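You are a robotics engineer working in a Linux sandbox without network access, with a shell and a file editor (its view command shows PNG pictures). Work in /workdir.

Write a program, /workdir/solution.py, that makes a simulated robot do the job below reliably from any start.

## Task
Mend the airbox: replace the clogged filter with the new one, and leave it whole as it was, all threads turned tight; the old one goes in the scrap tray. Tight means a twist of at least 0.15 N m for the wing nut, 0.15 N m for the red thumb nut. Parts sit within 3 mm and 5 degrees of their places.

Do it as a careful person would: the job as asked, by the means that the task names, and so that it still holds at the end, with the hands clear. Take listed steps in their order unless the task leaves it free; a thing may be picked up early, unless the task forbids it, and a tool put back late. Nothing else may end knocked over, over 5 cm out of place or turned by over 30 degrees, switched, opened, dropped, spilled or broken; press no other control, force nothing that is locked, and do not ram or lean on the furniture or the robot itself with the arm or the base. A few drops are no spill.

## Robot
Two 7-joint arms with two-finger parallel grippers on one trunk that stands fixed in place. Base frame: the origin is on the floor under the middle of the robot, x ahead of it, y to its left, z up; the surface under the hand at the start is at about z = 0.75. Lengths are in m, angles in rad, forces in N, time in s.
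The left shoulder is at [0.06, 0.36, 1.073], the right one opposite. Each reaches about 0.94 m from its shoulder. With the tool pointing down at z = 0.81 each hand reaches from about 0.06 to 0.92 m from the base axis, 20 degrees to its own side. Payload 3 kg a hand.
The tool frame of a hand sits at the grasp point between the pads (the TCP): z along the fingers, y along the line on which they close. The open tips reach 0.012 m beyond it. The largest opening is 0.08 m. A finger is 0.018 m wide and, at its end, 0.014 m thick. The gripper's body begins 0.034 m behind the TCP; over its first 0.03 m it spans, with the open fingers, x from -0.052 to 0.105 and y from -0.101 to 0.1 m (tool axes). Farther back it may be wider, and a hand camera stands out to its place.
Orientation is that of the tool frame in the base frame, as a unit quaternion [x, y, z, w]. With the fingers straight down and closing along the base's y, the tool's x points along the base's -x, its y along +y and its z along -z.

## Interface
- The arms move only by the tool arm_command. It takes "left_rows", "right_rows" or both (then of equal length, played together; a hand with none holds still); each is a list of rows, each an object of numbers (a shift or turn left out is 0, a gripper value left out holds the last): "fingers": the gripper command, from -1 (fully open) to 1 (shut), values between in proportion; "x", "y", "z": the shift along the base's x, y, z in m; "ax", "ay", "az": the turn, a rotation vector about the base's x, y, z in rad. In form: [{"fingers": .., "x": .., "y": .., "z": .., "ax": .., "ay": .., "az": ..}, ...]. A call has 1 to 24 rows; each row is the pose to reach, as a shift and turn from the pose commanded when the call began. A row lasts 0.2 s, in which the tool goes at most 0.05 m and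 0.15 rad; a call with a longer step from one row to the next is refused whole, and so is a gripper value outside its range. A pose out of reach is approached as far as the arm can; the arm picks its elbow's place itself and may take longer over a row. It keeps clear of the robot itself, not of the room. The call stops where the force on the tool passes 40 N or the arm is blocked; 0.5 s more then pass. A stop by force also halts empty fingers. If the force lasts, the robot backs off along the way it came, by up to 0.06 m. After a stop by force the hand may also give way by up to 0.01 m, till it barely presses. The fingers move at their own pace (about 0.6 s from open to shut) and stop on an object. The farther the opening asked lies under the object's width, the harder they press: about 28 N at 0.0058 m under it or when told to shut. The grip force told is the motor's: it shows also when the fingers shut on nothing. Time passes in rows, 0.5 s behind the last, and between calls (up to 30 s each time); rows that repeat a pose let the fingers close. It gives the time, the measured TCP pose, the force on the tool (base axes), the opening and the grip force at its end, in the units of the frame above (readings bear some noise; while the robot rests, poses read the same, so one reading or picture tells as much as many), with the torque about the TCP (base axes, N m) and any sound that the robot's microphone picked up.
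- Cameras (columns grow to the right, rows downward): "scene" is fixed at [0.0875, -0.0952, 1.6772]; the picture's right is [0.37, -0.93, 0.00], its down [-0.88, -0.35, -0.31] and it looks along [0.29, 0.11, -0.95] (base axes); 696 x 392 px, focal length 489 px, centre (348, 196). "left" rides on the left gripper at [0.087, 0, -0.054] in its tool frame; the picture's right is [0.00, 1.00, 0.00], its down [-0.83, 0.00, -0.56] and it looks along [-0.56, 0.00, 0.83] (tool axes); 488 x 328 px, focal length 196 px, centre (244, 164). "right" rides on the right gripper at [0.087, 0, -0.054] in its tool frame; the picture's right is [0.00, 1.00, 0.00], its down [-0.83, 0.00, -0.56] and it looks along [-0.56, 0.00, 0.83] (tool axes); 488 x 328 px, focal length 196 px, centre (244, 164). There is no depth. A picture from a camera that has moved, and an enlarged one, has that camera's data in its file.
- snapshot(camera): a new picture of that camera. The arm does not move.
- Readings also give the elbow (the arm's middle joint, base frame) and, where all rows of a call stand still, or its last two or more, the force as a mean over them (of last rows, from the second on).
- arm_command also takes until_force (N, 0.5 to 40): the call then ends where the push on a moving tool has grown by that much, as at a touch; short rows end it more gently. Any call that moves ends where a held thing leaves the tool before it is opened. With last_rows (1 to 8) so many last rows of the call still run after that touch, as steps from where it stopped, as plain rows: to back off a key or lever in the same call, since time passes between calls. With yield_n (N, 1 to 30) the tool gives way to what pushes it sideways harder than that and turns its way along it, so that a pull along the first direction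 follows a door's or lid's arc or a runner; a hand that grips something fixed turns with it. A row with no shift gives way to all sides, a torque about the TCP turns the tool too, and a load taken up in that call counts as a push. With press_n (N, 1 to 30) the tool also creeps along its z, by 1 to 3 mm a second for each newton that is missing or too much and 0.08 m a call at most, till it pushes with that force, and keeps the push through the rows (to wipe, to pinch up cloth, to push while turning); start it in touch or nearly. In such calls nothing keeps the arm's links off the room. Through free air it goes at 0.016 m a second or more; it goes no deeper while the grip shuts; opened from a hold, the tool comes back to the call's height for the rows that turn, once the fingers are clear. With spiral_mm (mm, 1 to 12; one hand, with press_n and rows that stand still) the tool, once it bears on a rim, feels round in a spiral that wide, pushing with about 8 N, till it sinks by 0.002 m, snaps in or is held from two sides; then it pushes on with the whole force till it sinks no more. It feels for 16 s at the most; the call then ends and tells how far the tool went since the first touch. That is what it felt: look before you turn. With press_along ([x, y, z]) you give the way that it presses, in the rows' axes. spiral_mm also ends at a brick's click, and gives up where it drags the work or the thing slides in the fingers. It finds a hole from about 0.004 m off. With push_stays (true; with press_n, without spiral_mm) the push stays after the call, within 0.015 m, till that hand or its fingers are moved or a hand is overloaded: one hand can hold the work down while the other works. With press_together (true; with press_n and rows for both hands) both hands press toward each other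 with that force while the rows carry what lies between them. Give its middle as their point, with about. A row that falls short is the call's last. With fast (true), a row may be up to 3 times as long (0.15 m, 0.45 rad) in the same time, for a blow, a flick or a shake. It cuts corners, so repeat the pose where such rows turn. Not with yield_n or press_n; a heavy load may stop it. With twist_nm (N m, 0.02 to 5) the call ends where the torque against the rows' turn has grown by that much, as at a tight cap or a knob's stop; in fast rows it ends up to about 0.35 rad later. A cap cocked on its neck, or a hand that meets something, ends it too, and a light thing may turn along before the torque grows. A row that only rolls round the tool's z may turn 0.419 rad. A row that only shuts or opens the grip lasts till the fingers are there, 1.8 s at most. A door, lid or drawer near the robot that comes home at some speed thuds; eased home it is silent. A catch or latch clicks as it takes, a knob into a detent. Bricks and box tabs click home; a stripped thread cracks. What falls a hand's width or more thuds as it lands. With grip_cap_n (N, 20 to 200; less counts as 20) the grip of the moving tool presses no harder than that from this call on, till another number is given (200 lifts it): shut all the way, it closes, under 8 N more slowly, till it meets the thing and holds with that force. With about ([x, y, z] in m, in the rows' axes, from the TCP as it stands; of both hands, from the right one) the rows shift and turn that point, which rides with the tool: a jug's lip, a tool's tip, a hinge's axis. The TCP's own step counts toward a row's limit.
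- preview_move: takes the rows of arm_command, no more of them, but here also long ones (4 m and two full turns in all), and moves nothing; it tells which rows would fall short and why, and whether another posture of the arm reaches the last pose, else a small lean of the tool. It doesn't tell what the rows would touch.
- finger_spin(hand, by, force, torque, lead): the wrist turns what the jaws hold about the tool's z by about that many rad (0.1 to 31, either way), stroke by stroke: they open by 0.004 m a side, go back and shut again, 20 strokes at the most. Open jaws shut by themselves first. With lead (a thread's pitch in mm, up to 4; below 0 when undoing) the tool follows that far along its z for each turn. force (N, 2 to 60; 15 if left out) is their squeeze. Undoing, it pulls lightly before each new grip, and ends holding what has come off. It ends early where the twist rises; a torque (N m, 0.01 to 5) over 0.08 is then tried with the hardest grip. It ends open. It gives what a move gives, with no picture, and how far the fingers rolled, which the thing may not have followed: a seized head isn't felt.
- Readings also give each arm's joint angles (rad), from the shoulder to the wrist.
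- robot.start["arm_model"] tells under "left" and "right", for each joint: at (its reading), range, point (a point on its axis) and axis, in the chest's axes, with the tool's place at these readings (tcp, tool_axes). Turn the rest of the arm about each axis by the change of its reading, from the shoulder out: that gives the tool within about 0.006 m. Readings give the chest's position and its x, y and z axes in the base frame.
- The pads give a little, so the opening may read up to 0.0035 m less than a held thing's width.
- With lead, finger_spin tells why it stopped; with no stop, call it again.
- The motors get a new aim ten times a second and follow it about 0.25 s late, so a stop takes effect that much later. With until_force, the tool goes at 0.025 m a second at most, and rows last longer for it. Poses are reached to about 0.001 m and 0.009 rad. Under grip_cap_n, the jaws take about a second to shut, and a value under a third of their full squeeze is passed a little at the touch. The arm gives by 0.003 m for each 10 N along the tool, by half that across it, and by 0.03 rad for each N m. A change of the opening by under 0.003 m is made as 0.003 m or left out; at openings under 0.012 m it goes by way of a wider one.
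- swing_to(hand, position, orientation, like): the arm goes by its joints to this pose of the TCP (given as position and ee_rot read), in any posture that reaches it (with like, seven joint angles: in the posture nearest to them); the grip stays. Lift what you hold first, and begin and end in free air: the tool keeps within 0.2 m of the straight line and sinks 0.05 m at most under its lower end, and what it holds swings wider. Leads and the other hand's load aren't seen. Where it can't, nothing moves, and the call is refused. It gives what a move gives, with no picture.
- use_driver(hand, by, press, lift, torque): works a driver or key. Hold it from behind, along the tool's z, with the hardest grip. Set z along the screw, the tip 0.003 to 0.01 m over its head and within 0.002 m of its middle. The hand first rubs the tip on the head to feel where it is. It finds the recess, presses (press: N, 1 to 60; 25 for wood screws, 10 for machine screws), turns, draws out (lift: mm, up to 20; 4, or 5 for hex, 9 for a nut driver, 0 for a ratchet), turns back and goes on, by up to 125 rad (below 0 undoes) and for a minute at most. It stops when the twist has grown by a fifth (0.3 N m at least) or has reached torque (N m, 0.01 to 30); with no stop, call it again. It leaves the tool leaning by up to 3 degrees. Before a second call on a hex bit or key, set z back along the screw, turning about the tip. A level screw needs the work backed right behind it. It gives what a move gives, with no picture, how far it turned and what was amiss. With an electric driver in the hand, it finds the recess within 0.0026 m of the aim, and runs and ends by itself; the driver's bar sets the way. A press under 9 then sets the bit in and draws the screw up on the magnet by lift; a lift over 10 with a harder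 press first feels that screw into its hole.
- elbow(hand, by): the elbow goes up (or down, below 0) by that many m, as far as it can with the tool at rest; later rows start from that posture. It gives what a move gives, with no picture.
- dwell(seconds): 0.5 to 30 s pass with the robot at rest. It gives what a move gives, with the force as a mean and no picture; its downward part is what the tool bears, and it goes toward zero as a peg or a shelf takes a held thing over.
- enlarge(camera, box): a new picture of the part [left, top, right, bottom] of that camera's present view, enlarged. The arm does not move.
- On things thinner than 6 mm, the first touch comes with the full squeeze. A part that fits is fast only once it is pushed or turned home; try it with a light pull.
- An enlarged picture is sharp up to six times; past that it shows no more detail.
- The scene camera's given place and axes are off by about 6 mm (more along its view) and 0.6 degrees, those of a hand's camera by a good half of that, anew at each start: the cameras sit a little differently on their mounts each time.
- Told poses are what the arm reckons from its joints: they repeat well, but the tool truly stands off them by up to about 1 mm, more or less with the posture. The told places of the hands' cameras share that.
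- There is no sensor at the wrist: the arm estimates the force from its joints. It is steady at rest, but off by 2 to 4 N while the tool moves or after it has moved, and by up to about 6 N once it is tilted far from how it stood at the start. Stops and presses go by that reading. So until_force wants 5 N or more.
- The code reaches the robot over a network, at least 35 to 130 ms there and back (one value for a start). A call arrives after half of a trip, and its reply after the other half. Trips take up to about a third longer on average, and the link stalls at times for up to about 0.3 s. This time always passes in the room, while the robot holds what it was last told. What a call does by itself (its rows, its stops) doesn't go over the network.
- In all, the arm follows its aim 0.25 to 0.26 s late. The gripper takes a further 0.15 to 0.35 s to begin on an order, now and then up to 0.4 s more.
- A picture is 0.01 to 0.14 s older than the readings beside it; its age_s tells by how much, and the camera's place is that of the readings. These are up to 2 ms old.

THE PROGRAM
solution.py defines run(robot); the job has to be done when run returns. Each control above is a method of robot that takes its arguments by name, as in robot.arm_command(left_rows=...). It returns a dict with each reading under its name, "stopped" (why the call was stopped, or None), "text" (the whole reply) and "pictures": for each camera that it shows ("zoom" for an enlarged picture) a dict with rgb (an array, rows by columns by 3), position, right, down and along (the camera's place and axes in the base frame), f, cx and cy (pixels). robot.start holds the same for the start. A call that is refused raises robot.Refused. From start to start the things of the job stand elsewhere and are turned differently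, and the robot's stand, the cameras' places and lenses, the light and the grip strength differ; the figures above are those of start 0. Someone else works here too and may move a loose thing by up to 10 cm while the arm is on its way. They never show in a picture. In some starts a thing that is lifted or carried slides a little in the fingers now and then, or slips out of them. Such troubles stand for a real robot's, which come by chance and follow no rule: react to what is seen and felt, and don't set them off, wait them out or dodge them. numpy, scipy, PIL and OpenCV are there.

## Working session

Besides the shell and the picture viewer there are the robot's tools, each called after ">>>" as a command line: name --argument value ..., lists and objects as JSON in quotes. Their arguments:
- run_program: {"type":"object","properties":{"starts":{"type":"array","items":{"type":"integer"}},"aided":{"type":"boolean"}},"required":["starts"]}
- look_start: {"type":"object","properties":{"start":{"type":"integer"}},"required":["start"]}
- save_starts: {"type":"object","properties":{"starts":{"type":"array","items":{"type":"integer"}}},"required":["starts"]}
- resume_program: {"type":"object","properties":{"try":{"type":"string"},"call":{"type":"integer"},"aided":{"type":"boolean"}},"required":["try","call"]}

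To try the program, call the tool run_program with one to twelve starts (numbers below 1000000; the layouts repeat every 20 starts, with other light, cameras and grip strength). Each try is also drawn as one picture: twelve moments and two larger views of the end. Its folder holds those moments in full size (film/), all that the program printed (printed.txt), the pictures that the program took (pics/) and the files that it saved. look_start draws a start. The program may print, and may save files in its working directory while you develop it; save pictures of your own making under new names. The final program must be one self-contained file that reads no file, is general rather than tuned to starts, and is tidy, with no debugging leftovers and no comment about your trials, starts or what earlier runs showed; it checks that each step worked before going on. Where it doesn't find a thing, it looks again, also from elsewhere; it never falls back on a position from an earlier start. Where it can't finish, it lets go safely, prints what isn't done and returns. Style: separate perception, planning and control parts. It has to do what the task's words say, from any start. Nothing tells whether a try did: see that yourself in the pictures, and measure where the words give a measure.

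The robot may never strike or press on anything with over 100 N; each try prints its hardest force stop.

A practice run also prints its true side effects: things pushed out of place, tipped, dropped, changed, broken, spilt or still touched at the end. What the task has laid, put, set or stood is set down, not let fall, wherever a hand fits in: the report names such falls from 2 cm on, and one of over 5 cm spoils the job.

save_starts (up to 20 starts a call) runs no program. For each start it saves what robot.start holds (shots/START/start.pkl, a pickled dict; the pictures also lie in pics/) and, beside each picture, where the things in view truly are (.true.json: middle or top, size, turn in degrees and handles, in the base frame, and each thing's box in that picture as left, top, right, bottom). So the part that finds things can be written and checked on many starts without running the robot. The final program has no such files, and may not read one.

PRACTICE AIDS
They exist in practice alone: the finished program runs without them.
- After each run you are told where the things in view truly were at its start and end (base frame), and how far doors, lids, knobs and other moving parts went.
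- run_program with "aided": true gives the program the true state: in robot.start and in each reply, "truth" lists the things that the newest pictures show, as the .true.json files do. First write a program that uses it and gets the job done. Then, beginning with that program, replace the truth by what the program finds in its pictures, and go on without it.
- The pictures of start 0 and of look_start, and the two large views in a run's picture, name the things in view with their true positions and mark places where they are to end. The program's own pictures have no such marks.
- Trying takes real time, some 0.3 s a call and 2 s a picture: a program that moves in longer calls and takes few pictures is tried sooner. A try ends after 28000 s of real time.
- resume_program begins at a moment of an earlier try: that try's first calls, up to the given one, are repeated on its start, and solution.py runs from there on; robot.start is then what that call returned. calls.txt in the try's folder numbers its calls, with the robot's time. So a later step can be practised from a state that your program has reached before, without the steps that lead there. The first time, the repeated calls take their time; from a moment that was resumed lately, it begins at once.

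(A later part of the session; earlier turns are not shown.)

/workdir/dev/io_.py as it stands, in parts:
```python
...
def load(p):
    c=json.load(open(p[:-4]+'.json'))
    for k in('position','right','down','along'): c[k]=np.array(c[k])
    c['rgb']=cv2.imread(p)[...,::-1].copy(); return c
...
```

```bash
cd /workdir && cat src/4_planning.py src/5_control.py
```

```text
# ----------------------------------------------------------------------------
# Planning
# ----------------------------------------------------------------------------

SHOULDER = np.array([0.06, -0.36])
WRIST = 0.207  # behind the TCP
REACH = (0.275, 0.79)  # of the wrist from the shoulder, seen from above
YAWS = (-1.3, 3.2)
# The motorbike's crash bar, from the bench's front left corner; heights are over the bench.
CRASH_BAR = np.array([(0.45, -0.71, 0.195), (0.38, -0.745, 0.196), (0.335, -0.81, 0.22), (0.26, -0.86, 0.26),
                      (0.195, -0.91, 0.32), (0.167, -0.90, 0.41), (0.175, -0.886, 0.48), (0.217, -0.877, 0.53),
                      (0.29, -0.87, 0.555), (0.49, -0.85, 0.55)])


class Thing:
    """Something on the bench, and where it was last seen."""

    def __init__(self, name, model, bulk=None):
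        self.name, self.model, self.bulk = name, model, bulk or model.solids
        self.pose = None

    def distance(self, points, pose=None):
        local = (pose or self.pose).local(points)
        return np.min([solid.distance(local) for solid in self.bulk], axis=0)


class Part(Thing):
    """A thing that has a seat in the housing. With the TCP grip_z over its underside, the jaws go from ready to width."""

    def __init__(self, name, model, seat, grip_z, ready, width):
        super().__init__(name, model)
        self.seat, self.grip_z, self.ready, self.width = seat, grip_z, ready, width

    @property
    def spread(self):
        """Is it held from inside?"""
        return self.ready < self.width

    def usual_hold(self):
        """Its pose in the tool frame when it is taken just right."""
        return Pose((0, 0, self.grip_z), DOWN)


class Slope:
    """The leaflet's leaning face, and all behind it."""

    @staticmethod
    def distance(q):
        ahead = -0.818 * (q[..., 0] + 0.094) + 0.575 * q[..., 2]
        return corner_distance(np.stack([ahead, np.abs(q[..., 1]) - 0.21, q[..., 2] - 0.265], -1))


class World:
    """All that is known about the bench: what stands where, what is in the box and what is in the hand."""

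    def __init__(self):
        self.corner = None
        self.housing = Thing("housing", housing_model(),
                             [Box((-0.072, -0.105, 0), (0.072, 0.105, RIM)), Box((-0.098, -0.08, 0), (0.098, 0.08, 0.055)),
                              Box((-0.005, -0.085, 0), (0.005, 0.085, MIDDLE_STUD_TOP))])
        self.tray = Thing("scrap tray", tray_model(), [Box((-0.0625, -0.0625, 0), (0.0625, 0.0625, 0.03))])
        self.leaflet = Thing("leaflet", leaflet_model(), [Slope()])
        self.cover = Part("cover", cover_model(), (0, 0, RIM), 0.02, 0.074, 0.054)
        self.thumb_nuts = [Part(f"{side} thumb nut", thumb_nut_model(), (0, y, 0.074), 0.016, 0.036, 0.023)
                           for side, y in (("right", -STUD_Y), ("left", STUD_Y))]
        self.wing_nut = Part("wing nut", wing_nut_model(), (0, 0, 0.077), 0.0155, 0.046, 0.0333)
        self.plate = Part("end plate", plate_model(), (0, 0, 0.062), 0.017, 0.044, 0.0253)
        self.old_filter = Part("clogged filter", filter_model(), (0, 0, 0.004), 0.059, 0.011, 0.021)
        self.new_filter = Part("new filter", filter_model("yellow"), (0, 0, 0.004), 0.059, 0.011, 0.021)
        self.nuts = [*self.thumb_nuts, self.wing_nut]
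        self.parts = [*self.nuts, self.cover, self.plate, self.old_filter, self.new_filter]
        self.inside = []
        self.held = self.hold = None

    def obstacles(self, but=None):
        """(thing, pose) of all that stands somewhere."""
        return [(thing, thing.pose) for thing in [self.housing, self.tray, self.leaflet] + self.parts
                if thing.pose is not None and thing is not but]

    def seat(self, part):
        return self.housing.pose * Pose(part.seat)

    def stud_tip(self, part):
        """The tip of the stud that the part goes onto; for the cover, the point between two of them."""
        side = part is self.cover or part in self.thumb_nuts
        return np.r_[self.seat(part).p[:2], BENCH + (SIDE_STUD_TOP if side else MIDDLE_STUD_TOP)]

    def put_inside(self, part, pose=None):
        part.pose = pose or self.seat(part)
        self.inside.append(part)

    def update(self, thing, pose):
        """Note where a thing stands. The housing and the parts in it go together."""
        if thing is self.housing or (thing is self.cover and thing in self.inside):
            housing = Pose.level(*pose.p[:2], BENCH, wrap(pose.yaw, np.pi))
            for part in self.inside:
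                part.pose = housing * self.housing.pose.inverse() * part.pose
            self.housing.pose = housing
        if thing is not self.housing:
            thing.pose = pose

    def take(self, part, hold):
        """The part is in the fingers from now on, at the pose hold in the tool frame."""
        self.held, self.hold, part.pose = part, hold, None
        if part in self.inside:
            self.inside.remove(part)


def hand_balls(opening, load=None, hold=None):
    """Balls (tool frame: x, y, z, radius) that fill the hand, the wrist and the points of a load."""
    balls = [(0, side * (opening / 2 + out), z, radius) for side in (-1, 1)
             for out, z, radius in ((0.007, 0.001, 0.011), (0.014, -0.018, 0.016))]
    body = [(x, y) for x in (-0.052, 0, 0.04) for y in (-0.1, -0.05, 0, 0.05, 0.1)] + [(0.105, -0.022), (0.105, 0.022), (0.07, 0)]
    balls += [(x, y, z, 0.0) for x, y in body for z in (-0.034, -0.085)]
    balls += [(0, 0, z, radius) for z, radius in ((-0.14, 0.085), (-0.2, 0.07), (-0.26, 0.075), (-0.33, 0.075))]
    if load is not None:
        low, high = load.model.hull.min(0), load.model.hull.max(0)
        points = np.array([(x, y, 0) for x in np.linspace(low[0], high[0], 5) for y in np.linspace(low[1], high[1], 7)])
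        points[:, :2] *= np.minimum(1, load.model.radius / (np.linalg.norm(points, axis=1) + 1e-9))[:, None]
        balls += [(*p, 0.0) for p in (hold or load.usual_hold()).apply(points)]
    return np.array(balls)


def within_reach(places, axes):
    """Can the arm stand at each place without stretching out, folding up or flipping its wrist?"""
    way = places[:, :2] - WRIST * axes[:, :2, 2] - SHOULDER
    radius = np.linalg.norm(way, axis=1)
    outward_lean = (axes[:, :2, 2] * way).sum(1) / radius
    return (radius > REACH[0]) & (radius < REACH[1]) & (outward_lean < 0.15 + 1.3 * (radius - REACH[0]))


def clearance(world, obstacles, balls, places):
    """The least gap between the hand at each place (x, y, z, yaw, pitch) and anything that it must not touch."""
    places = np.atleast_2d(places)
    if not len(places):
        return np.zeros(0)
    axes = Rotation.from_euler("ZY", places[:, 3:]).as_matrix() @ DOWN
    points = places[:, None, :3] + balls[:, :3] @ axes.transpose(0, 2, 1)
    gaps = np.min([thing.distance(points, pose) for thing, pose in obstacles], axis=0)
    bar = world.corner.apply(np.vstack([np.linspace(a, b, 3) for a, b in zip(CRASH_BAR, CRASH_BAR[1:])]))
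    gaps = np.minimum(gaps, cKDTree(bar).query(points)[0] - 0.03)
    body = balls[:, 2] < -0.03
    gaps[:, body] = np.minimum(gaps[:, body], 2 * (points[:, body, 2] - BENCH))
    return np.where(within_reach(places, axes), (gaps - balls[:, 3]).min(1), -1.0)


def raised(places, height):
    return np.asarray(places, float) + (0, 0, height, 0, 0)


def shaft_clearance(world, obstacles, balls, places):
    """The clearance of each place and of the way down to it."""
    gaps = clearance(world, obstacles, balls, places)
    for height in (0.11, 0.055):
        free = gaps > 0
        gaps[free] = np.minimum(gaps[free], clearance(world, obstacles, balls, raised(places[free], height)))
    return gaps


def route(world, obstacles, balls, start, goal, margin=0.015):
    """Places from start to goal, as low as is safe: up, across and down. None if there is no way."""
    start, goal = np.array(start, float), np.array(goal, float)
    across = np.array([start[1] - goal[1], goal[0] - start[0], 0, 0, 0])
    across /= np.linalg.norm(across) + 1e-9
    floor = max(start[2], goal[2])
    options = [(rise + 0.7 * abs(bend) + 0.03 * abs(turned - 0.5), floor + rise, bend, turned)
               for rise in np.arange(0, max(1.02 - floor, 0.001), 0.012) for bend in (0, -0.04, 0.04, -0.08, 0.08, -0.14, 0.14)
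               for turned in ((0.5, 0, 1) if abs(start[4]) + abs(goal[4]) > 0.15 else (0.5,))]
    best = (-np.inf, None)
    for _, z, bend, turned in sorted(options):
        middle = np.r_[((start + goal) / 2 + bend * across)[:3], (start + turned * (goal - start))[3:]]
        corners = [np.r_[c[:2], z, c[3:]] for c in ([start, goal] if bend == 0 and turned == 0.5 else [start, middle, goal])]
        places = np.vstack([np.linspace(a, b, int(max(np.linalg.norm((b - a)[:2]) / 0.012, np.abs(b - a)[3:].max() / 0.12)) + 2)
                            for a, b in zip(corners, corners[1:])])
        gap = clearance(world, obstacles, balls, places).min()
        if gap >= margin:
            return corners + [goal]
        best = max(best, (gap, corners + [goal]), key=lambda b: b[0])
    return best[1] if best[0] > 0.003 else None


def plan_grip(world, part):
    """The hand's place for taking the part: upright if there is room for that, else leaning."""
    point = part.pose.p + part.grip_z * UP
    if part in world.inside:
        return np.r_[point, 0.5 + wrap(part.pose.yaw - 0.5, np.pi) if part is world.wing_nut else world.housing.pose.yaw, 0]
    square = part.model.symmetry is not None
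    yaws = part.pose.yaw + np.arange(-4, 5) * np.pi / 2 if square else np.arange(-2, 6) * np.pi / 6
    if part is world.wing_nut:
        yaws = yaws[::2]
    pitches = (0, -0.1, 0.1) if part.spread else (0, -0.2, 0.2, 0.4)
    places = np.array([(*point, yaw, pitch) for yaw in yaws if YAWS[0] < yaw < YAWS[1] for pitch in pitches])
    gaps = shaft_clearance(world, world.obstacles(but=part), hand_balls(part.ready), places)
    cost = 0.002 * np.abs(places[:, 3]) - np.minimum(gaps, 0.03) + (gaps < 0.005) + 0.3 * np.abs(places[:, 4])
    if part is world.cover:
        cost += 0.1 * (np.cos(places[:, 3] - part.pose.yaw) < 0.5) + 0.1 * (np.abs(np.sin(places[:, 3] - part.pose.yaw)) > 0.5)
    return places[np.argmin(cost)]


def parking_places(world, part):
    """Hand places that would set the part on the bench within easy reach, and its gaps to the bench's edges."""
    places = np.array([(x, y, part.grip_z, yaw) for x in np.arange(0.035, 0.38, 0.012) for y in np.arange(-0.9, -0.03, 0.012)
                       for yaw in np.arange(-2, 6, 0.5 if part is world.cover else 1) * np.pi / 6])
    c, s = np.abs(np.cos(places[:, 3])), np.abs(np.sin(places[:, 3]))
    half_x, half_y = np.abs(part.model.hull[:, :2]).max(0)
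    edge_gap = np.minimum(places[:, 0] - np.minimum(c * half_x + s * half_y, part.model.radius),
                          -places[:, 1] - np.minimum(s * half_x + c * half_y, part.model.radius))
    places = np.c_[world.corner.apply(places[:, :3]), places[:, 3] + world.corner.yaw, np.zeros(len(places))]
    radius = np.linalg.norm(places[:, :2] - SHOULDER, axis=1)
    keep = (edge_gap > -0.005) & (radius > REACH[0] + 0.012) & (radius < REACH[1] - 0.04)
    return places[keep], edge_gap[keep]


def plan_parking(world, part, later=()):
    """A free spot on the bench for the part that leaves room for the later ones: the hand's place, or None."""
    box = world.housing.pose
    taken = []
    for other in sorted([part, *later], key=lambda p: -p.model.radius):
        places, edge_gap = parking_places(world, other)
        obstacles = world.obstacles(but=other) + taken
        middle_gap = np.min([thing.distance(places[:, :3] - other.grip_z * UP, pose) for thing, pose in obstacles], axis=0)
        keep = middle_gap > np.abs(other.model.hull[:, :2]).max(0).min() + 0.006
        places, edge_gap = places[keep], edge_gap[keep]
        balls = hand_balls(other.ready, other)
        gap = shaft_clearance(world, obstacles, balls, places)
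        wanted_edge_gap = 0.02 if other is world.cover else 0.11 - other.model.radius
        cost = (0.4 * np.linalg.norm(places[:, :2] - box.p[:2], axis=1) + 0.015 * np.abs(places[:, 3])
                + 400 * np.maximum(0.035 - gap, 0) ** 2 + 40 * np.maximum(wanted_edge_gap - edge_gap, 0) ** 2)
        for k in [k for k in np.argsort(cost) if gap[k] > 0.006][:120:6]:
            over = raised(places[k], 0.11)
            if route(world, obstacles, balls, (*box.p[:2], over[2], box.yaw, 0), over):
                if other is part:
                    return places[k]
                taken.append((other, Pose.level(*places[k, :2], BENCH, places[k, 3])))
                break
    return None


def plan_lookouts(world, point, height):
    """Clear hand places about that high over the point from which the camera looks down on it, best first."""
    places = np.array([(point[0] + (0.087 - ahead) * np.cos(yaw), point[1] + (0.087 - ahead) * np.sin(yaw), point[2] + height, yaw, 0.3)
                       for yaw in np.arange(-2, 6) * np.pi / 6 for ahead in height * np.array([0.3, 0.6, 0.9])])
    gaps = clearance(world, world.obstacles(), hand_balls(0.05), places)
    cost = np.linalg.norm(places[:, :2] - point[:2], axis=1) / 2 + 0.01 * np.abs(places[:, 3]) - 2 * np.minimum(gaps, 0.04)
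    return [places[k] for k in np.argsort(cost) if gaps[k] > 0.012]


# ----------------------------------------------------------------------------
# Control
# ----------------------------------------------------------------------------

FULL_OPENING = 0.08
ROLL_ROW = 0.405
WRIST_MIDDLE = -0.785
GIVE = 0.0003  # metres that the arm gives for each newton along the tool
ROLL_GIVE = 0.03  # radians that it gives for each newton metre


class Failure(Exception):
    """The job cannot go on."""


class Slipped(Exception):
    """The held part has left the fingers."""


def steps(start, end, most):
    """Even steps from start (left out) to end."""
    return np.linspace(start, end, int(np.ceil(abs(end - start) / most)) + 1)[1:].tolist()


def finger_command(opening):
    return float(np.clip(1 - 2 * opening / FULL_OPENING, -1, 1))


class Arm:
    """One arm, with its last readings and the pose that it is commanded to (aim, aim_yaw)."""

    def __init__(self, robot, side):
        self.robot, self.side = robot, side
        self.read(robot.start)
        self.aim, self.aim_yaw = self.pose, self.yaw

    def read(self, reply):
        def value(name):
            return np.array(reply[f"{self.side}_{name}"], float)

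        self.pose = Pose(value("position"), Rotation.from_quat(value("ee_rot")).as_matrix())
        self.push, self.twist = value("contact_force")[2], value("moment")[2]
        self.opening, self.squeeze = float(value("grip_width")), float(value("grip_force"))
        self.stopped = reply.get("stopped")
        q = value("joint angles")
        rough = (q[0] + q[2] - q[4] - q[6]) * (1 if self.side == "right" else -1)
        self.yaw = rough + wrap(self.pose.yaw - rough)
        self.middle_yaw = self.yaw + q[6] - WRIST_MIDDLE

    @property
    def place(self):
        """The aim as (x, y, z, yaw, pitch)."""
        pitch = pitch_of(self.aim)
        return np.r_[self.aim.p, self.aim_yaw, pitch * (abs(pitch) > 0.02)]

    def command(self, rows, goal, goal_yaw, **options):
        """Play the rows. True if they ran to their end."""
        self.read(self.robot.arm_command(**{f"{self.side}_rows": rows}, **options))
        self.aim, self.aim_yaw = goal, goal_yaw
        short = np.linalg.norm(self.pose.p - goal.p) > 0.012 or abs(self.yaw - goal_yaw) > 0.1
        if self.stopped or short:
            self.aim, self.aim_yaw = self.pose, self.yaw
        return not (self.stopped or short)

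    def wait(self, seconds):
        self.read(self.robot.dwell(seconds=seconds))

    def trust_readings(self):
        """In free air the hand stands at its aim: drop an aim that has strayed from the readings."""
        if np.abs(self.pose.p - self.aim.p).max() > 0.0013:
            self.aim, self.aim_yaw = self.pose, self.yaw

    def move(self, goal, step=0.035, **options):
        """Go straight to the place, in rows of at most step metres. True if nothing stopped the hand."""
        start, goal = self.place, np.asarray(goal, float)
        count = int(np.ceil(max(np.linalg.norm((goal - start)[:3]) / step, np.abs(goal - start)[3:].sum() / 0.135, 1)))
        places = np.linspace(start, goal, count + 1)[1:]
        for first in range(0, count, 20):
            rows = []
            for place in places[first:first + 20]:
                pose = hand_pose(place[:3], *place[3:])
                values = np.r_[pose.p - self.aim.p, turn_vector(pose.R @ self.aim.R.T)]
                rows.append(dict(zip(("x", "y", "z", "ax", "ay", "az"), values.tolist())))
            if not self.command(rows, pose, place[3], **options):
                return False
        return True

    def settle_on(self, goal, **options):
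        """Like move, but it makes up for how far the hand now stands beside its aim."""
        return self.move(goal + np.r_[np.clip(self.aim.p - self.pose.p, -0.0015, 0.0015), 0, 0], **options)

    def rise(self, height, step=0.015, **options):
        return self.move(raised(self.place, height), step, **options)

    def roll(self, yaw):
        """Turn the hand about the upright through the TCP."""
        if self.place[4]:
            return self.move(np.r_[self.place[:3], yaw, self.place[4]])
        angle = yaw - self.aim_yaw
        rows = [{"az": a} for a in steps(0, angle, ROLL_ROW)]
        return abs(angle) < 1e-3 or self.command(rows, self.aim.moved(spin=(0, 0, angle)), yaw)

    def grip(self, opening):
        self.command([{"fingers": finger_command(opening)}], self.aim, self.aim_yaw)

    def regrip(self, opening, position, yaw, sweep=0.0):
        """Open, go to the position and roll to the yaw, shut, and then roll by the sweep, all in one call."""
        shift = dict(zip("xyz", (position - self.aim.p).tolist()))
        back = yaw - self.aim_yaw
        rows = [{"fingers": finger_command(opening)}, shift]
        rows += [{**shift, "az": a} for a in steps(0, back, ROLL_ROW)]
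        rows += [{**shift, "az": back, "fingers": 1}]
        rows += [{**shift, "az": a} for a in steps(back, back + sweep, ROLL_ROW)]
        return self.command(rows, Pose(position, turn((0, 0, back + sweep)) @ self.aim.R), yaw + sweep)

    def twist_through(self, angles, sink=0.0):
        """Roll through the angles with the aim lowered by sink, so that the hand leans on the work."""
        return self.command([{"az": a, "z": -sink} for a in angles], self.aim.moved(-sink * UP, (0, 0, angles[-1])),
                            self.aim_yaw + angles[-1])

    def ease_off(self):
        """Stop leaning on the work."""
        self.twist_through([0.0], self.aim.p[2] - self.pose.p[2])

    def felt_twist(self):
        """The torque against a clockwise roll, but for an offset: from its reading and from how far the wrist lags."""
        return (self.twist + 2 * (self.yaw - self.aim_yaw) / ROLL_GIVE) / 3

    def feel_in(self):
        """Feel round with what the hand holds, which bears on a rim, until it sinks in."""
        self.command([{}, {}], self.aim, self.aim_yaw, press_n=8, spiral_mm=3)
        self.aim, self.aim_yaw = self.pose, self.yaw


class Pilot:
    """Moves the working hand clear of all that is known, and watches over what it holds."""

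    def __init__(self, arm, world):
        self.arm, self.world = arm, world

    def grips(self, part):
        return abs(self.arm.opening - part.width) < 0.0035 and (part.spread or self.arm.squeeze > 10)

    def checked(self, went):
        """Pass on how a move ended, unless the held part is gone."""
        part = self.world.held
        if part and not self.grips(part):
            self.arm.wait(1.5)
            if not self.grips(part):
                raise Slipped
        return went

    def follow(self, way):
        arm = self.arm
        for place in way:
            if np.linalg.norm(place[:3] - arm.aim.p) < 0.01 and abs(place[3] - arm.aim_yaw) > 0.5:
                if not self.checked(arm.roll(place[3])):
                    return False
            if np.abs(place - arm.place).max() > 0.001:
                if not self.checked(arm.move(place, step=0.03)):
                    return False
                arm.trust_readings()
        return True

    def try_travel(self, goal):
        """Go to the place over or round all that is known. False if there is no way."""
        arm, world = self.arm, self.world
        for margin in (0.015, 0.03, 0.05):
            way = route(world, world.obstacles(), hand_balls(arm.opening, world.held, world.hold), arm.place, goal, margin)
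            if way is None:
                return False
            if self.follow(way):
                return True
        return False

    def travel(self, goal):
        if not self.try_travel(goal):
            over_box = (*self.world.housing.pose.p[:2], 0.98, 0, 0)
            if not (self.try_travel(over_box) and self.try_travel(goal)):
                raise Failure("no safe way for the hand")
```

```bash
cd /workdir && cat src/6_job.py
```

```text
# ----------------------------------------------------------------------------
# Looking: where the camera goes, and what its pictures tell about the world
# ----------------------------------------------------------------------------

SURVEY = [(0.42, -0.2, 1.1, 0, 0.3), (0.42, 0.03, 1.1, 0, 0.3), (0.36, -0.1, 1.15, 0, 0.15), (0.48, 0.12, 1.1, 0.5, 0.3),
          (0.4, -0.18, 1.12, -0.5, 0.3)]
SEEN = 0.42  # the least likeness of a thing that is really there
HOVER = 0.045


class Eyes:
    def __init__(self, camera, pilot):
        self.camera, self.pilot, self.arm, self.world = camera, pilot, pilot.arm, pilot.world

    def view(self):
        world, tool = self.world, self.arm.pose
        riders = [(fingers_model(self.arm.opening), tool)]
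        if world.held:
            riders.append((world.held.model, tool * world.hold))
        return self.camera.view(riders, [(thing.model, pose) for thing, pose in world.obstacles()])

    def survey(self):
        """Find the closed box, calibrate the camera on it, and find all else on the bench."""
        arm, world = self.arm, self.world
        for count in (2, 5, 5):
            arm.move(np.r_[arm.aim.p[:2], 1.12, 0, 0])
            views = []
            for place in SURVEY[:count]:
                arm.move(place)
                views.append(self.view())
            box, score = find_closed_box(world.cover.model, views)
            if score > SEEN and self.calibrate_on(box, views) and self.find_surroundings(views):
                for part in (world.cover, *world.thumb_nuts):
                    world.put_inside(part)
                return
        raise Failure("the airbox, the new filter and the tray were not all found")

    def calibrate_on(self, box, far_views):
        arm, world = self.arm, self.world
        views = {0: list(far_views), 1: [], 2: []}
        for y, z, quarters in ((0, 0.18, 0), (0, 0.09, 0), (0, 0.09, 2), (0, 0.09, 1), (STUD_Y, 0.07, 0), (-STUD_Y, 0.07, 0)):
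            yaw = box.yaw + quarters * np.pi / 2
            if abs(yaw - arm.aim_yaw) > 1:
                arm.roll(yaw)
            arm.move(np.r_[box.apply((0, y, z)), yaw, 0])
            view = self.view()
            views[quarters] += [view, self.camera.close_up(view, box.apply((0, 0, 0.02)), 0.045)]
        error, box, score = calibrate(views[0], views[2], views[1], world.cover.model, box)
        note("calibrated", error.p * 1000, score)
        if score > 0.27:
            self.camera.error, world.housing.pose = error, box.moved((0, 0, -RIM))
        return score > 0.27

    def find_surroundings(self, views):
        world, box = self.world, self.world.housing.pose
        tray, tray_score = find_coloured(world.tray.model, views, BENCH)
        new_filter, filter_score = find_coloured(world.new_filter.model, views, BENCH)
        if min(tray_score, filter_score) < SEEN:
            return False
        corner, corner_score = find_bench_corner(views, box, tray)
        leaflet, leaflet_score = search(world.leaflet.model, views, Pose(box.p + (0.28, 0, 0)), 0.18, 0.35)
        note("surroundings", tray_score, filter_score, corner_score, leaflet_score)
        world.tray.pose, world.new_filter.pose, world.corner, world.leaflet.pose = tray, new_filter, corner, leaflet
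        return True

    def close_ups(self, view, thing, pose):
        """The view, with enlarged pictures of what tells most about the thing's place."""
        world = self.world
        if thing is world.housing:
            balls = [(pose.apply((0, y, 0.076)), 0.02) for y in (-STUD_Y, STUD_Y)]
        elif thing is world.cover:
            balls = [(pose.apply((0, 0, 0.02)), 0.04)]
        else:
            balls = [(pose.apply((0, 0, 0.7 * thing.model.height)), thing.model.radius + 0.008)] * (thing is not world.tray)
        return [view] + [self.camera.close_up(view, *ball) for ball in balls if view.shows(ball[0])]

    def sight(self, thing, view=None, span=0.012, swing=0.25):
        """Look for the thing near where it is thought to be, and note its pose. True if it is seen."""
        view = view or self.view()
        pose, score = search(thing.model, [view], thing.pose, span, np.pi if thing is self.world.wing_nut else swing)
        if score > 0.2:
            views = self.close_ups(view, thing, pose)
            pose, score = search(thing.model, views, pose, 0.004, 0.003 / thing.model.radius, 0.0005)
        note("sight", thing, pose, score)
        if score > SEEN:
            self.world.update(thing, pose)
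        return score > SEEN

    def locate(self, thing, view=None):
        """Update the thing's pose. True if it was where it was thought to be, so that the hand has not moved."""
        if self.sight(thing, view):
            return True
        self.hunt(thing)
        return False

    def hunt(self, thing):
        """Look for a thing that is not where it was, from several places."""
        for place in plan_lookouts(self.world, thing.pose.p + thing.model.height * UP, 0.15)[:9:3]:
            if self.pilot.try_travel(place) and self.sight(thing, span=0.13, swing=np.pi):
                return
        raise Failure(f"the {thing.name} was not found")

    def measure_hold(self, view):
        """Find how the part lies in the fingers. True if it is seen there."""
        world, tool = self.world, self.arm.pose
        part = world.held
        views = self.close_ups(view, part, tool * world.hold)
        rolls = (-0.15, 0, 0.15) if part is world.wing_nut else [0]
        for span in (0.006, 0.016):
            pose, score = search_in_hand(part.model, views, tool, world.hold, rolls, span)
            note("hold", part, pose, score, tool.inverse() * pose)
            if score > SEEN:
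                world.hold = tool.inverse() * pose
                return True
        return False

    def measure_stud(self, view, tip):
        pose, score = search(stud_model(), [self.camera.close_up(view, tip, 0.01)], Pose(tip), 0.003, step=0.0003)
        note("stud", (pose.p - tip) * 1000, score)
        return pose.p if score > SEEN else tip

    def rise_of(self, nut):
        """How far the nut stands over its seat, seen from over it; None if it is not on its stud."""
        view, seat = self.view(), Pose((*nut.pose.p[:2], self.world.seat(nut).p[2]), nut.pose.R)
        pose, score = search_on_stud(nut.model, self.close_ups(view, nut, seat), seat, np.pi / 2)
        note("rise", nut, pose, score, pose.p[2] - seat.p[2])
        if score < SEEN:
            return None
        nut.pose = pose
        return pose.p[2] - seat.p[2]


# ----------------------------------------------------------------------------
# Handling: taking parts, setting them down and fitting them
# ----------------------------------------------------------------------------


class Handler:
    def __init__(self, eyes):
        self.eyes, self.pilot, self.arm, self.world = eyes, eyes.pilot, eyes.arm, eyes.world

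    def reach_for(self, part, roll=0.0):
        """Find the part and bring the open fingers round it."""
        arm, world = self.arm, self.world
        for _ in range(6):
            if abs(arm.opening - part.ready) > 0.003:
                arm.grip(part.ready)
            self.pilot.travel(raised(plan_grip(world, part), HOVER))
            if not self.eyes.locate(part):
                continue
            goal = plan_grip(world, part)
            if part.model.symmetry:
                goal[3] = arm.aim_yaw + wrap(goal[3] - arm.aim_yaw, np.pi / 2 if part is world.cover else np.pi) + roll
            else:
                goal[3] = arm.aim_yaw
            goal[4] = arm.place[4]
            arm.roll(goal[3])
            if arm.move(raised(goal, 0.035)) and arm.move(raised(goal, 0.022)) and arm.settle_on(goal, until_force=8, step=0.004):
                return
            arm.move(raised(goal, HOVER))
        raise Failure(f"the hand did not get round the {part.name}")

    def pick(self, part):
        arm, world = self.arm, self.world
        for _ in range(3):
            self.reach_for(part)
            arm.grip(part.width + 0.009 if part.spread else 0.0)
            if self.pilot.grips(part):
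                clear = BENCH + MIDDLE_STUD_TOP + 0.012 - part.pose.p[2] if part in world.inside else 0.02
                hold = arm.pose.inverse() * part.pose
                axes = hold.R if part is world.cover else turn((0, -arm.place[4], 0)) @ DOWN
                world.take(part, Pose((hold.p[0], 0, hold.p[2]), axes))
                self.pilot.checked(arm.rise(clear, step=0.012))
                return
            arm.grip(part.ready)
            arm.rise(HOVER)
        raise Failure(f"the {part.name} could not be gripped")

    def let_go(self):
        """Open the fingers, rise, and give the level pose in which the part was left."""
        arm, world = self.arm, self.world
        part, pose = world.held, arm.pose * world.hold
        world.held = None
        arm.grip(0.008 if part.spread else part.ready)
        arm.rise(HOVER)
        return Pose.level(*pose.p, pose.yaw)

    def place_for(self, underside, yaw):
        """The hand's place that brings the held part upright onto the point."""
        hold = self.world.hold
        axis = (hand_pose((0, 0, 0), 0) * hold).R[:, 2]
        pitch = -np.arctan2(axis[0], axis[2])
        pitch *= abs(pitch) > 0.025
        return np.r_[underside - hand_pose((0, 0, 0), yaw, pitch).apply(hold.p), yaw, pitch]

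    def press_down(self, level):
        """Lower the held part until it bears. Gives how far its underside then is over the level."""
        arm, checked = self.arm, self.pilot.checked

        def gap():
            return (arm.pose * self.world.hold).p[2] - level

        if gap() < 0.006 or checked(arm.rise(0.004 - gap(), 0.005, until_force=7)):
            checked(arm.rise(-0.002 - gap(), 0.0013, until_force=6))
        return gap()

    def set_down(self, point, yaw):
        """Set the held part down on the point, and see that it stands there."""
        part = self.world.held
        self.pilot.travel(raised(self.place_for(point, yaw), HOVER))
        self.eyes.measure_hold(self.eyes.view())
        self.pilot.checked(self.arm.move(raised(self.place_for(point, yaw), 0.035)))
        gap = self.press_down(point[2])
        note("down", part, gap)
        if gap > 0.004:
            raise Failure(f"something is in the way of the {part.name}")
        pose = self.let_go()
        part.pose = pose.moved((point[2] - pose.p[2]) * UP)
        self.eyes.locate(part)

    def park(self, part):
        world = self.world
        later = [p for p in world.parts[:5] if p is not part and (p in world.inside or p.pose is None)]
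        spot = plan_parking(world, part, later if world.new_filter not in world.inside else ())
        if spot is None:
            raise Failure(f"there is no room to put the {part.name} down")
        self.carry(part, lambda: self.set_down(np.r_[spot[:2], BENCH], spot[3]))

    def scrap(self):
        tray = self.world.tray
        for _ in range(3):
            self.pilot.travel((*tray.pose.p[:2], BENCH + 0.11, 0, 0))
            if self.eyes.locate(tray):
                break
        self.set_down(tray.pose.p + 0.004 * UP, 0.0)

    def aim_at_stud(self):
        """Bring the held part over its stud, and measure both. Gives the stud's tip."""
        world, eyes = self.world, self.eyes
        part = world.held
        for _ in range(5):
            box = world.housing.pose
            over = world.stud_tip(part) + (box.R @ (0.08, 0, 0.05) if part is world.cover else 0.025 * UP)
            self.pilot.travel((*over + world.hold.p[2] * UP, box.yaw, 0))
            view = eyes.view()
            if eyes.locate(world.cover if world.cover in world.inside else world.housing, view) \
                    and abs(wrap(world.housing.pose.yaw - box.yaw)) < 0.15:
                eyes.measure_hold(view)
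                tip = world.stud_tip(part)
                return eyes.measure_stud(view, tip) if part in world.nuts else tip
        raise Failure("the box does not stay in its place")

    def fit(self, rest):
        """Put the held part over its stud and lower it until it lies rest metres over its seat."""
        arm, world, checked = self.arm, self.world, self.pilot.checked
        part = world.held
        for _ in range(5):
            tip = self.aim_at_stud()
            yaw = world.housing.pose.yaw
            if part is world.cover:
                yaw -= wrap((hand_pose((0, 0, 0), 0) * world.hold).yaw, np.pi)
            place, level = self.place_for(tip, yaw), world.seat(part).p[2] + rest
            checked(arm.move(raised(place, 0.018)))
            checked(arm.move(raised(place, 0.009)))
            checked(arm.settle_on(raised(place, 0.003)))
            entered = checked(arm.settle_on(raised(place, -0.004), until_force=6, step=0.0015))
            gap = self.press_down(level) if entered else (arm.pose * world.hold).p[2] - level
            note("fit", part, gap, (arm.pose.p - place[:3])[:2] * 1000)
            if gap > 0.002:
                checked(arm.feel_in())
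                gap = self.press_down(level)
                note("felt", part, gap, (arm.pose.p - place[:3])[:2] * 1000)
            if gap < 0.002:
                return level
            checked(arm.move(raised(place, 0.015), step=0.01))
        raise Failure(f"the {part.name} does not go onto its stud")

    def install(self):
        world = self.world
        part = world.held
        level = self.fit(LOOSE if part in world.nuts else 0.0)
        pose = self.let_go()
        world.put_inside(part, pose.moved((level - pose.p[2]) * UP))
        if not self.eyes.sight(part):
            raise Failure(f"the {part.name} is not in its place")

    def carry(self, part, deliver):
        """Take the part and deliver it; if it slips on the way, find it and start over."""
        for _ in range(5):
            try:
                self.pick(part)
                return deliver()
            except Slipped:
                self.recover(part)
        raise Failure(f"the {part.name} keeps slipping")

    def recover(self, part):
        arm, world = self.arm, self.world
        where = arm.pose.p
        world.held = None
        arm.grip(part.ready)
        arm.rise(HOVER)
        note("SLIPPED", part, where, peek=True)
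        part.pose = world.seat(part)
        if np.linalg.norm(where[:2] - part.pose.p[:2]) < 0.02 and self.eyes.sight(part):
            world.inside.append(part)
        else:
            part.pose = Pose.level(*where[:2], BENCH, arm.yaw)
            self.eyes.hunt(part)


# ----------------------------------------------------------------------------
# Threads
# ----------------------------------------------------------------------------

PITCH = 0.001 / (2 * np.pi)  # metres that a nut travels for each radian
LOOSE = 0.0062  # how high a nut lies over its seat when it is off the thread
TIGHT = 0.15


class Spanner:
    """Turns nuts with the fingers. The box stands loose on the bench, so the hand leans on it while it twists hard."""

    def __init__(self, handler):
        self.handler, self.eyes, self.arm, self.world = handler, handler.eyes, handler.arm, handler.world

    def reach(self, nut):
        """Bring the fingers round the nut; the wing nut is turned by its hub, with the wings between the fingers."""
        self.handler.reach_for(nut, np.pi / 2 * (nut is self.world.wing_nut))
        return nut.pose.p[2] - self.world.seat(nut).p[2]

    def grip_point(self, nut, rise):
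        return np.r_[nut.pose.p[:2], self.world.seat(nut).p[2] + nut.grip_z + np.clip(rise, 0, LOOSE)]

    def stroke(self, nut, way):
        """The hand's yaw at the start of the next stroke, and its sweep; way is 1 to undo, -1 to do up."""
        arm = self.arm
        if nut is not self.world.wing_nut:
            return arm.middle_yaw - 2 * way, 4.0 * way
        start = arm.middle_yaw - 0.8 * way
        start += wrap(arm.aim_yaw - start, np.pi)
        return start, arm.middle_yaw + way * np.pi / 2 - start

    def leave(self, nut):
        """Let go of the nut and look at it from above. Gives its rise."""
        arm, world = self.arm, self.world
        arm.grip(nut.ready)
        arm.rise(HOVER)
        if nut is world.wing_nut:
            nut.pose = Pose.level(*nut.pose.p, arm.aim_yaw + np.pi / 2)
        for _ in range(2):
            self.eyes.pilot.travel(raised(plan_grip(world, nut), HOVER))
            rise = self.eyes.rise_of(nut)
            if rise is not None:
                return rise
            self.eyes.locate(world.cover if world.cover in world.inside else world.housing)
        raise Failure(f"the {nut.name} is not on its stud")

    def unscrew(self, nut):
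        arm = self.arm
        for _ in range(4):
            rise = self.reach(nut)
            start, sweep = self.stroke(nut, 1)
            going = arm.regrip(nut.ready, self.grip_point(nut, rise), start) \
                and arm.twist_through([0.0] + steps(0, 0.6, 0.08) + steps(0.6, sweep, 0.3), 15 * GIVE)
            arm.ease_off()
            while going and rise + sweep * PITCH < LOOSE + 3 * PITCH:
                rise += sweep * PITCH
                start, sweep = self.stroke(nut, 1)
                going = arm.regrip(nut.ready, self.grip_point(nut, rise + 2 * PITCH), start, sweep)
            if self.leave(nut) > LOOSE - 0.0012 and going:
                return
        raise Failure(f"the {nut.name} does not come loose")

    def run_down(self, nut, rise, until):
        """Spin the free nut down to that rise. False if a stroke was stopped."""
        arm = self.arm
        while rise > until + 0.3 * PITCH:
            start, sweep = self.stroke(nut, -1)
            sweep = max(sweep, (until - rise) / PITCH)
            point = self.grip_point(nut, rise - 2 * PITCH)
            if rise < LOOSE - 2 * PITCH:
                going = arm.regrip(nut.ready, point, start, sweep)
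            else:
                going = arm.regrip(nut.ready, point, start) and arm.twist_through([0.0] + steps(0, sweep, 0.25), 6 * GIVE)
                arm.ease_off()
            if not going:
                return False
            rise += sweep * PITCH
        return True

    def tighten(self, nut, rise):
        """Turn the nut in small steps until it resists. Gives the twist that it then bears, or 0."""
        arm = self.arm
        wanted, count, further = (0.27, 4, 0) if nut is self.world.wing_nut else (0.17, 5, 3)
        arm.grip(nut.ready)
        free, felt, twists, left = [], [], [0.0], 0.0
        for _ in range(6):
            arm.twist_through([-0.08] * 2)
            free.append(arm.felt_twist())
        arm.roll(arm.aim_yaw + 0.48)
        while rise > -8 * PITCH:
            if left <= 0:
                arm.ease_off()
                start, sweep = self.stroke(nut, -1)
                arm.regrip(nut.ready, self.grip_point(nut, rise), start)
                left, unloaded = 0.4 - sweep, arm.push
            angle = 0.07 if twists[-1] > 0.08 else 0.16
            sink = min(0.8 * GIVE * (unloaded + 11 - arm.push), arm.pose.p[2] - self.grip_point(nut, 0)[2] + 0.002)
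            if not arm.twist_through([-angle] * 2, sink):
                break
            rise, left = rise - angle * PITCH, left - angle
            felt.append(arm.felt_twist())
            twists = np.array(felt) - np.median(free + felt[:-8])
            note("step", nut, rise / PITCH, twists[-1], arm.twist, arm.push, arm.pose.p[2], peek=twists[-1] > 0.08)
            if len(felt) >= count + further and twists[-count - further:][:count].mean() > wanted and twists[-count:].mean() > TIGHT:
                arm.ease_off()
                return twists[-count:].mean()
        arm.ease_off()
        return 0.0

    def screw_down(self, nut):
        """Gives the twist that the nut was tightened to."""
        for attempt in range(3):
            rise = self.reach(nut)
            rise, margin = (rise, 8 * PITCH) if attempt else (LOOSE, 3.5 * PITCH)
            twist = self.tighten(nut, min(rise, margin)) if self.run_down(nut, rise, margin) else 0.0
            note("done", nut, twist, peek=True)
            if self.leave(nut) < 0.0015 and twist > TIGHT:
                return twist
        raise Failure(f"the {nut.name} does not come tight")


# ----------------------------------------------------------------------------
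# The job
# ----------------------------------------------------------------------------


class Job:
    def __init__(self, robot):
        self.robot, self.arm, self.world = robot, Arm(robot, "right"), World()
        self.pilot = Pilot(self.arm, self.world)
        self.camera = Camera(robot, "right")
        self.eyes = Eyes(self.camera, self.pilot)
        self.handler = Handler(self.eyes)
        self.spanner = Spanner(self.handler)

    def clear_left_arm(self):
        arm = Arm(self.robot, "left")
        arm.move(np.r_[arm.aim.p[:2], 1.15, arm.aim_yaw, 0])
        arm.move((0.32, 0.58, 1.15, 0, 0))

    def take_off(self, part):
        if part in self.world.nuts:
            self.spanner.unscrew(part)
        self.handler.park(part)

    def put_on(self, part):
        self.handler.carry(part, self.handler.install)
        if part in self.world.nuts:
            print(f"The {part.name} is tight at {self.spanner.screw_down(part):.2f} N m.")

    def run(self):
        world = self.world
        self.clear_left_arm()
        self.eyes.survey()
        for part in (*world.thumb_nuts, world.cover):
            self.take_off(part)
        for part in (world.wing_nut, world.plate, world.old_filter):
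            world.put_inside(part)
        for part in (world.wing_nut, world.plate):
            self.take_off(part)
        self.handler.carry(world.old_filter, self.handler.scrap)
        for part in (world.new_filter, world.plate, world.wing_nut, world.cover, *world.thumb_nuts):
            self.put_on(part)
        self.pilot.travel((*world.housing.pose.p[:2], 1.0, 0, 0))
        self.eyes.view()


def run(robot):
    try:
        Job(robot).run()
    except Failure as failure:
        print("Not done:", failure)
```

```bash
cd /workdir && ls runs | tail -15 && cat dev/sum.py && grep -n 'MOVED' runs/017_start*/log.txt | cut -c1-220
```

```text
015_start5
015_start7
016_start0
016_start17
016_start5
017_start13
017_start14
017_start17
017_start18
017_start20
017_start22
017_start23
017_start25
017_start26
017_start29
import sys,glob,re
for d in sorted(glob.glob(f'runs/{sys.argv[1]}_start*'),key=lambda d:int(d.split('start')[1])):
    L=open(d+'/log.txt').read().splitlines(); o=[]
    for l in L:
        w=l.split()
        if not w: continue
        name=''.join(x[0] for x in w[2:4])
        if w[0] in('SLIPPED','found','MOVED') or 'Error' in l: o.append('\n    '+l.strip()[:150]+'\n    ')
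        elif w[0]=='sight' and float(w[-1])<.45: o.append(f'low:{name}{w[1]}={w[-1][:4]}')
        elif w[0]=='hold':
            s=float(re.search(r' ([-\d.]+) p\[',l).group(1))
            if s<.55: o.append(f'lowhold:{name}{w[1]}={s:.2f}')
        elif w[0]=='fit' and float(re.search(r' (-?0\.\d{4}) ',l).group(1))>.002: o.append(f'miss:{name}{w[1]}')
        elif w[0]=='felt': o.append(f'felt={float(re.search(r" (-?0\.\d{4}) ",l).group(1))*1e3:.1f}')
        elif w[0]=='done': o.append(f'{name}={float(re.search(r" (-?[0-9.]+)( T|$)",l).group(1)):.2f}')
        elif 'passed' in l or 'blocked' in l: o.append('HARD'+w[0])
    print(d.split('_')[1],' '.join(o))
```

```bash
cd /workdir && grep -n 'sight.*wing nut' runs/017_start25/log.txt | cut -c1-200; cat dev/rec.py dev/viz.py
```

```text
126:sight c151 wing nut at[0.4718, -0.0277, 0.827] yaw-2.1 err[-0.22  0.28  0.  ] tyaw-2.0 tilt0 0.7854
154:sight c181 wing nut at[0.4713, -0.0282, 0.8329] yaw-77.1 err[ 0.35 -0.17 -0.15] tyaw-78.0 tilt0 0.7530
171:sight c199 wing nut at[0.5956, -0.3511, 0.75] yaw88.9 err[0.57 0.92 0.  ] tyaw269.0 tilt0 0.8033
269:sight c310 wing nut at[0.5956, -0.3513, 0.75] yaw88.8 err[0.59 0.67 0.  ] tyaw269.0 tilt0 0.7900
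289:sight c332 wing nut at[0.4708, -0.0273, 0.8332] yaw7.8 err[-0.19  0.67  0.2 ] tyaw188.0 tilt0 0.8119
291:sight c335 wing nut at[0.471, -0.0275, 0.8332] yaw7.9 err[0.04 0.51 0.2 ] tyaw188.0 tilt0 0.8087
from bundle import *; import pickle,re
W=World(); THINGS={t.name:t for t in W.parts+[W.housing,W.tray,W.leaflet]}
class Run:
    def __init__(s,d):
        s.d=d if d.startswith('runs') else glob.glob('runs/'+d)[0]; s.R={r['tag']:r for r in pickle.load(open(s.d+'/views.pkl','rb'))}; s.log=open(s.d+'/log.txt').read().splitlines()
        fs=sorted([f for f in glob.glob(s.d+'/pics/*.png') if '/000_' not in f],key=lambda f:int(f.split('/')[-1].split('_')[0])); s.F={}; k=0
        for t,r in sorted(s.R.items()):
            p=(Pose(*r['riders'][0][1:])*MOUNT).p
            while np.linalg.norm(np.array(json.load(open(fs[k][:-4]+'.json'))['position'])-p)>0.003: k+=1
            s.F[t]=fs[k]; k+=1
    def view(s,tag):
        r=s.R[tag]; f=s.F[tag]
        un=lambda L:[(fingers_model(r['opening']) if n=='fingers' else THINGS[n].model,Pose(p,R)) for n,p,R in L]
        v=View(load(f),Pose(*r['err']),un(r['riders']),un(r['others'])); v.tool=v.riders[0][1]; v.rec=r; v.zoom='zoom' in f; v.tag=tag; return v
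    def group(s,tag):
        "full view and zooms up to tag"
        t=tag
        while t not in s.R or 'zoom' in s.F[t]: t-=1
        return [s.view(k) for k in range(t,tag+1) if k in s.R]
    def notes(s,what,name):
        return [int(l.split()[1][1:]) for l in s.log if l.startswith(what+' ') and name in l]
def truth_pose(v,thing,near):
    key={'cover':'cover','housing':'filter housing'}.get(thing.name,'thumb' if 'thumb' in thing.name else thing.name)
    t=min([t for t in v.rec['truth'] if key in t['name'] and 'centre' in t],key=lambda t:np.linalg.norm(np.array(t['centre'])[:2]-near[:2]))
    p=Pose.level(*t['centre'],np.radians(t['yaw']+90)); h=.09 if thing.name=='housing' else thing.model.height
    return p*Pose((-0.014*(thing.name=='housing'),0,-h/2))
import cv2,numpy as np
def draw(view,items,S=2,crop=None):
    im=cv2.resize(view.rgb,None,fx=S,fy=S,interpolation=cv2.INTER_CUBIC)
    for model,pose in items:
        pts,_=model.seen_edges(pose,view)
        for u,v in view.project(pose.apply(pts)):
            cv2.circle(im,(int(((u+.5)*S-.5)*16),int(((v+.5)*S-.5)*16)),14,(0,255,0),-1,cv2.LINE_AA,4)
    if crop is not None:
        im=im[crop[1]*S:crop[3]*S,crop[0]*S:crop[2]*S]
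    return im
def save(ims,cols=2,out='/tmp/a.png'):
    h=max(i.shape[0] for i in ims); w=max(i.shape[1] for i in ims)
    ims=[np.pad(i,((0,h-i.shape[0]),(0,w-i.shape[1]),(0,0))) for i in ims]
    while len(ims)%cols: ims.append(ims[0]*0)
    cv2.imwrite(out,np.vstack([np.hstack(ims[k:k+cols]) for k in range(0,len(ims),cols)])[...,::-1])
```

```bash
cd /workdir && sed -n 120,156p runs/017_start25/log.txt | cut -c1-170; python3 - <<'E'
import sys; sys.path.insert(0,'dev')
import pickle
for s in (25,13,22,18,14,20,26,29):
    R=pickle.load(open(f'runs/017_start{s}/views.pkl','rb')); last=None; o=[]
    for r in R:
        h=[t for t in r['truth'] if 'filter housing' in t['name'] and 'centre' in t]
        if h:
            k=(h[0]['yaw'])
            if last is None or abs(k-last)>=2: o.append(f"c{r['tag']}:{k}"); last=k
    print(s,o)
E
```

```text
  c143 t271 n1  p[0.452, -0.3975, 0.7698] y-0.00 F[-1.2, -1.1, 0.6] Mz-0.06 w0.0739 g0.1  
  c144 t272 n4  p[0.4516, -0.3978, 0.8148] y-0.00 F[-0.7, -0.9, -0.1] Mz-0.15 w0.0739 g0.0  
sight c146 cover at[0.4509, -0.3972, 0.75] yaw0.4 err[-0.11  0.77  0.  ] tyaw0.0 tilt0 0.6472
  c147 t274 n1  p[0.4517, -0.3977, 0.8147] y-0.00 F[-0.7, -0.7, -0.1] Mz-0.15 w0.0459 g0.1  
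  c148 t275 n3  p[0.4512, -0.3973, 0.8878] y-0.00 F[0.4, -0.8, -0.6] Mz-0.05 w0.0459 g0.0  
  c149 t278 n13  p[0.4727, -0.0277, 0.8873] y-0.04 F[-0.1, -1.3, 0.6] Mz-0.08 w0.0459 g0.1  
sight c151 wing nut at[0.4718, -0.0277, 0.827] yaw-2.1 err[-0.22  0.28  0.  ] tyaw-2.0 tilt0 0.7854
  c152 t280 n4  p[0.4725, -0.0275, 0.8872] y1.54 F[0.1, -0.7, 0.2] Mz0.06 w0.0459 g0.0  
  c153 t281 n1  p[0.4714, -0.0276, 0.8772] y1.54 F[0.3, 0.0, 1.4] Mz-0.03 w0.0459 g0.0  
  c154 t282 n1  p[0.4718, -0.0272, 0.8638] y1.54 F[-0.8, -0.4, 1.0] Mz-0.03 w0.0459 g0.1  
  c155 t284 n6 {'until_force': 8} p[0.4724, -0.0281, 0.8428] y1.54 F[-0.5, -0.1, 2.0] Mz0.12 w0.0459 g0.1  
  c156 t286 n3  p[0.4721, -0.0276, 0.8423] y1.54 F[-0.1, -0.6, 0.9] Mz0.03 w0.0118 g29.0  
  c157 t289 n14  p[0.4715, -0.0279, 0.8416] y-2.77 F[-4.7, -5.5, 12.0] Mz-0.03 w0.0112 g29.1  
  c158 t290 n1  p[0.4715, -0.0279, 0.8417] y-2.77 F[-0.9, -1.3, 3.2] Mz-0.04 w0.0112 g29.2  
  c159 t296 n20  p[0.4722, -0.0276, 0.8439] y-2.57 F[-1.1, -1.4, 3.2] Mz-0.16 w0.0112 g28.8  
  c160 t301 n19  p[0.4724, -0.0278, 0.844] y-2.55 F[-1.7, -3.7, 2.5] Mz-0.1 w0.0112 g29.1  
  c161 t307 n19  p[0.4724, -0.0279, 0.8442] y-2.55 F[-2.2, -1.1, 0.4] Mz-0.05 w0.0112 g29.1  
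  c162 t313 n19  p[0.4721, -0.0283, 0.845] y-2.56 F[-0.3, -1.1, 2.8] Mz0.08 w0.0112 g29.5  
  c163 t318 n19  p[0.4718, -0.0281, 0.8455] y-2.56 F[-0.8, -1.7, 2.9] Mz-0.1 w0.0112 g28.8  
  c164 t324 n19  p[0.4726, -0.0289, 0.8459] y-2.55 F[-1.4, -2.0, 2.9] Mz-0.1 w0.0112 g29.1  
  c165 t330 n19  p[0.4722, -0.0278, 0.8464] y-2.55 F[-1.4, -0.6, 2.5] Mz-0.03 w0.0112 g29.0  
  c166 t336 n19  p[0.4722, -0.0282, 0.8467] y-2.56 F[-0.7, -1.2, -0.3] Mz0.0 w0.0112 g29.1  
  c167 t341 n19  p[0.472, -0.0278, 0.8474] y-2.55 F[-2.3, 0.9, 3.2] Mz-0.09 w0.0112 g29.1  
  c168 t347 n19  p[0.4722, -0.0283, 0.8475] y-2.55 F[-0.2, -2.3, 1.1] Mz0.0 w0.0112 g28.7  
  c169 t353 n19  p[0.4722, -0.0277, 0.8486] y-2.55 F[-1.2, -0.2, 2.1] Mz-0.1 w0.0112 g28.9  
  c170 t359 n19  p[0.4724, -0.0284, 0.8486] y-2.55 F[0.6, -1.8, 1.0] Mz-0.14 w0.0112 g29.5  
  c171 t364 n19  p[0.4723, -0.0279, 0.8486] y-2.55 F[-1.3, 0.5, 0.3] Mz-0.01 w0.0112 g29.3  
  c172 t365 n1  p[0.4723, -0.0278, 0.8485] y-2.55 F[-1.4, -0.1, 0.6] Mz-0.05 w0.0462 g0.0  
  c173 t367 n4  p[0.472, -0.0284, 0.8931] y-2.55 F[-0.5, -0.4, 0.0] Mz-0.07 w0.0462 g0.0  
  c174 t370 n12  p[0.4724, -0.0274, 0.8937] y-0.99 F[-0.5, 0.4, 0.3] Mz-0.05 w0.0462 g0.0  
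  c175 t370 n1  p[0.4724, -0.0274, 0.8872] y-0.98 F[-0.2, -0.8, 1.2] Mz0.05 w0.0462 g0.0  
rise c177 wing nut at[0.4715, -0.0277, 0.8329] yaw-78.0 err[ 0.51  0.34 -0.15] tyaw-78.0 tilt0 0.8096 0.0059
  c178 t374 n1  p[0.4723, -0.0276, 0.8933] y-0.98 F[0.7, 0.1, -1.6] Mz-0.15 w0.0462 g0.0  
  c179 t376 n7  p[0.4721, -0.0278, 0.8932] y1.79 F[0.5, -0.7, 0.5] Mz-0.09 w0.0462 g0.2  
sight c181 wing nut at[0.4713, -0.0282, 0.8329] yaw-77.1 err[ 0.35 -0.17 -0.15] tyaw-78.0 tilt0 0.7530
  c182 t378 n1  p[0.4722, -0.0281, 0.8932] y1.80 F[0.1, -0.9, 0.5] Mz-0.08 w0.0462 g0.1  
  c183 t379 n1  p[0.4715, -0.0283, 0.8832] y1.80 F[0.3, -0.4, 1.7] Mz0.02 w0.0462 g0.0  
25 ['c5:-93.0', 'c176:-82.0']
13 ['c5:-91.0', 'c174:-78.0']
22 ['c5:-83.0', 'c323:-81.0']
18 ['c5:-93.0']
14 ['c5:-76.0', 'c175:-69.0']
20 ['c5:-103.0', 'c176:-93.0']
26 ['c5:-100.0', 'c174:-93.0']
29 ['c5:-104.0', 'c174:-102.0']
```

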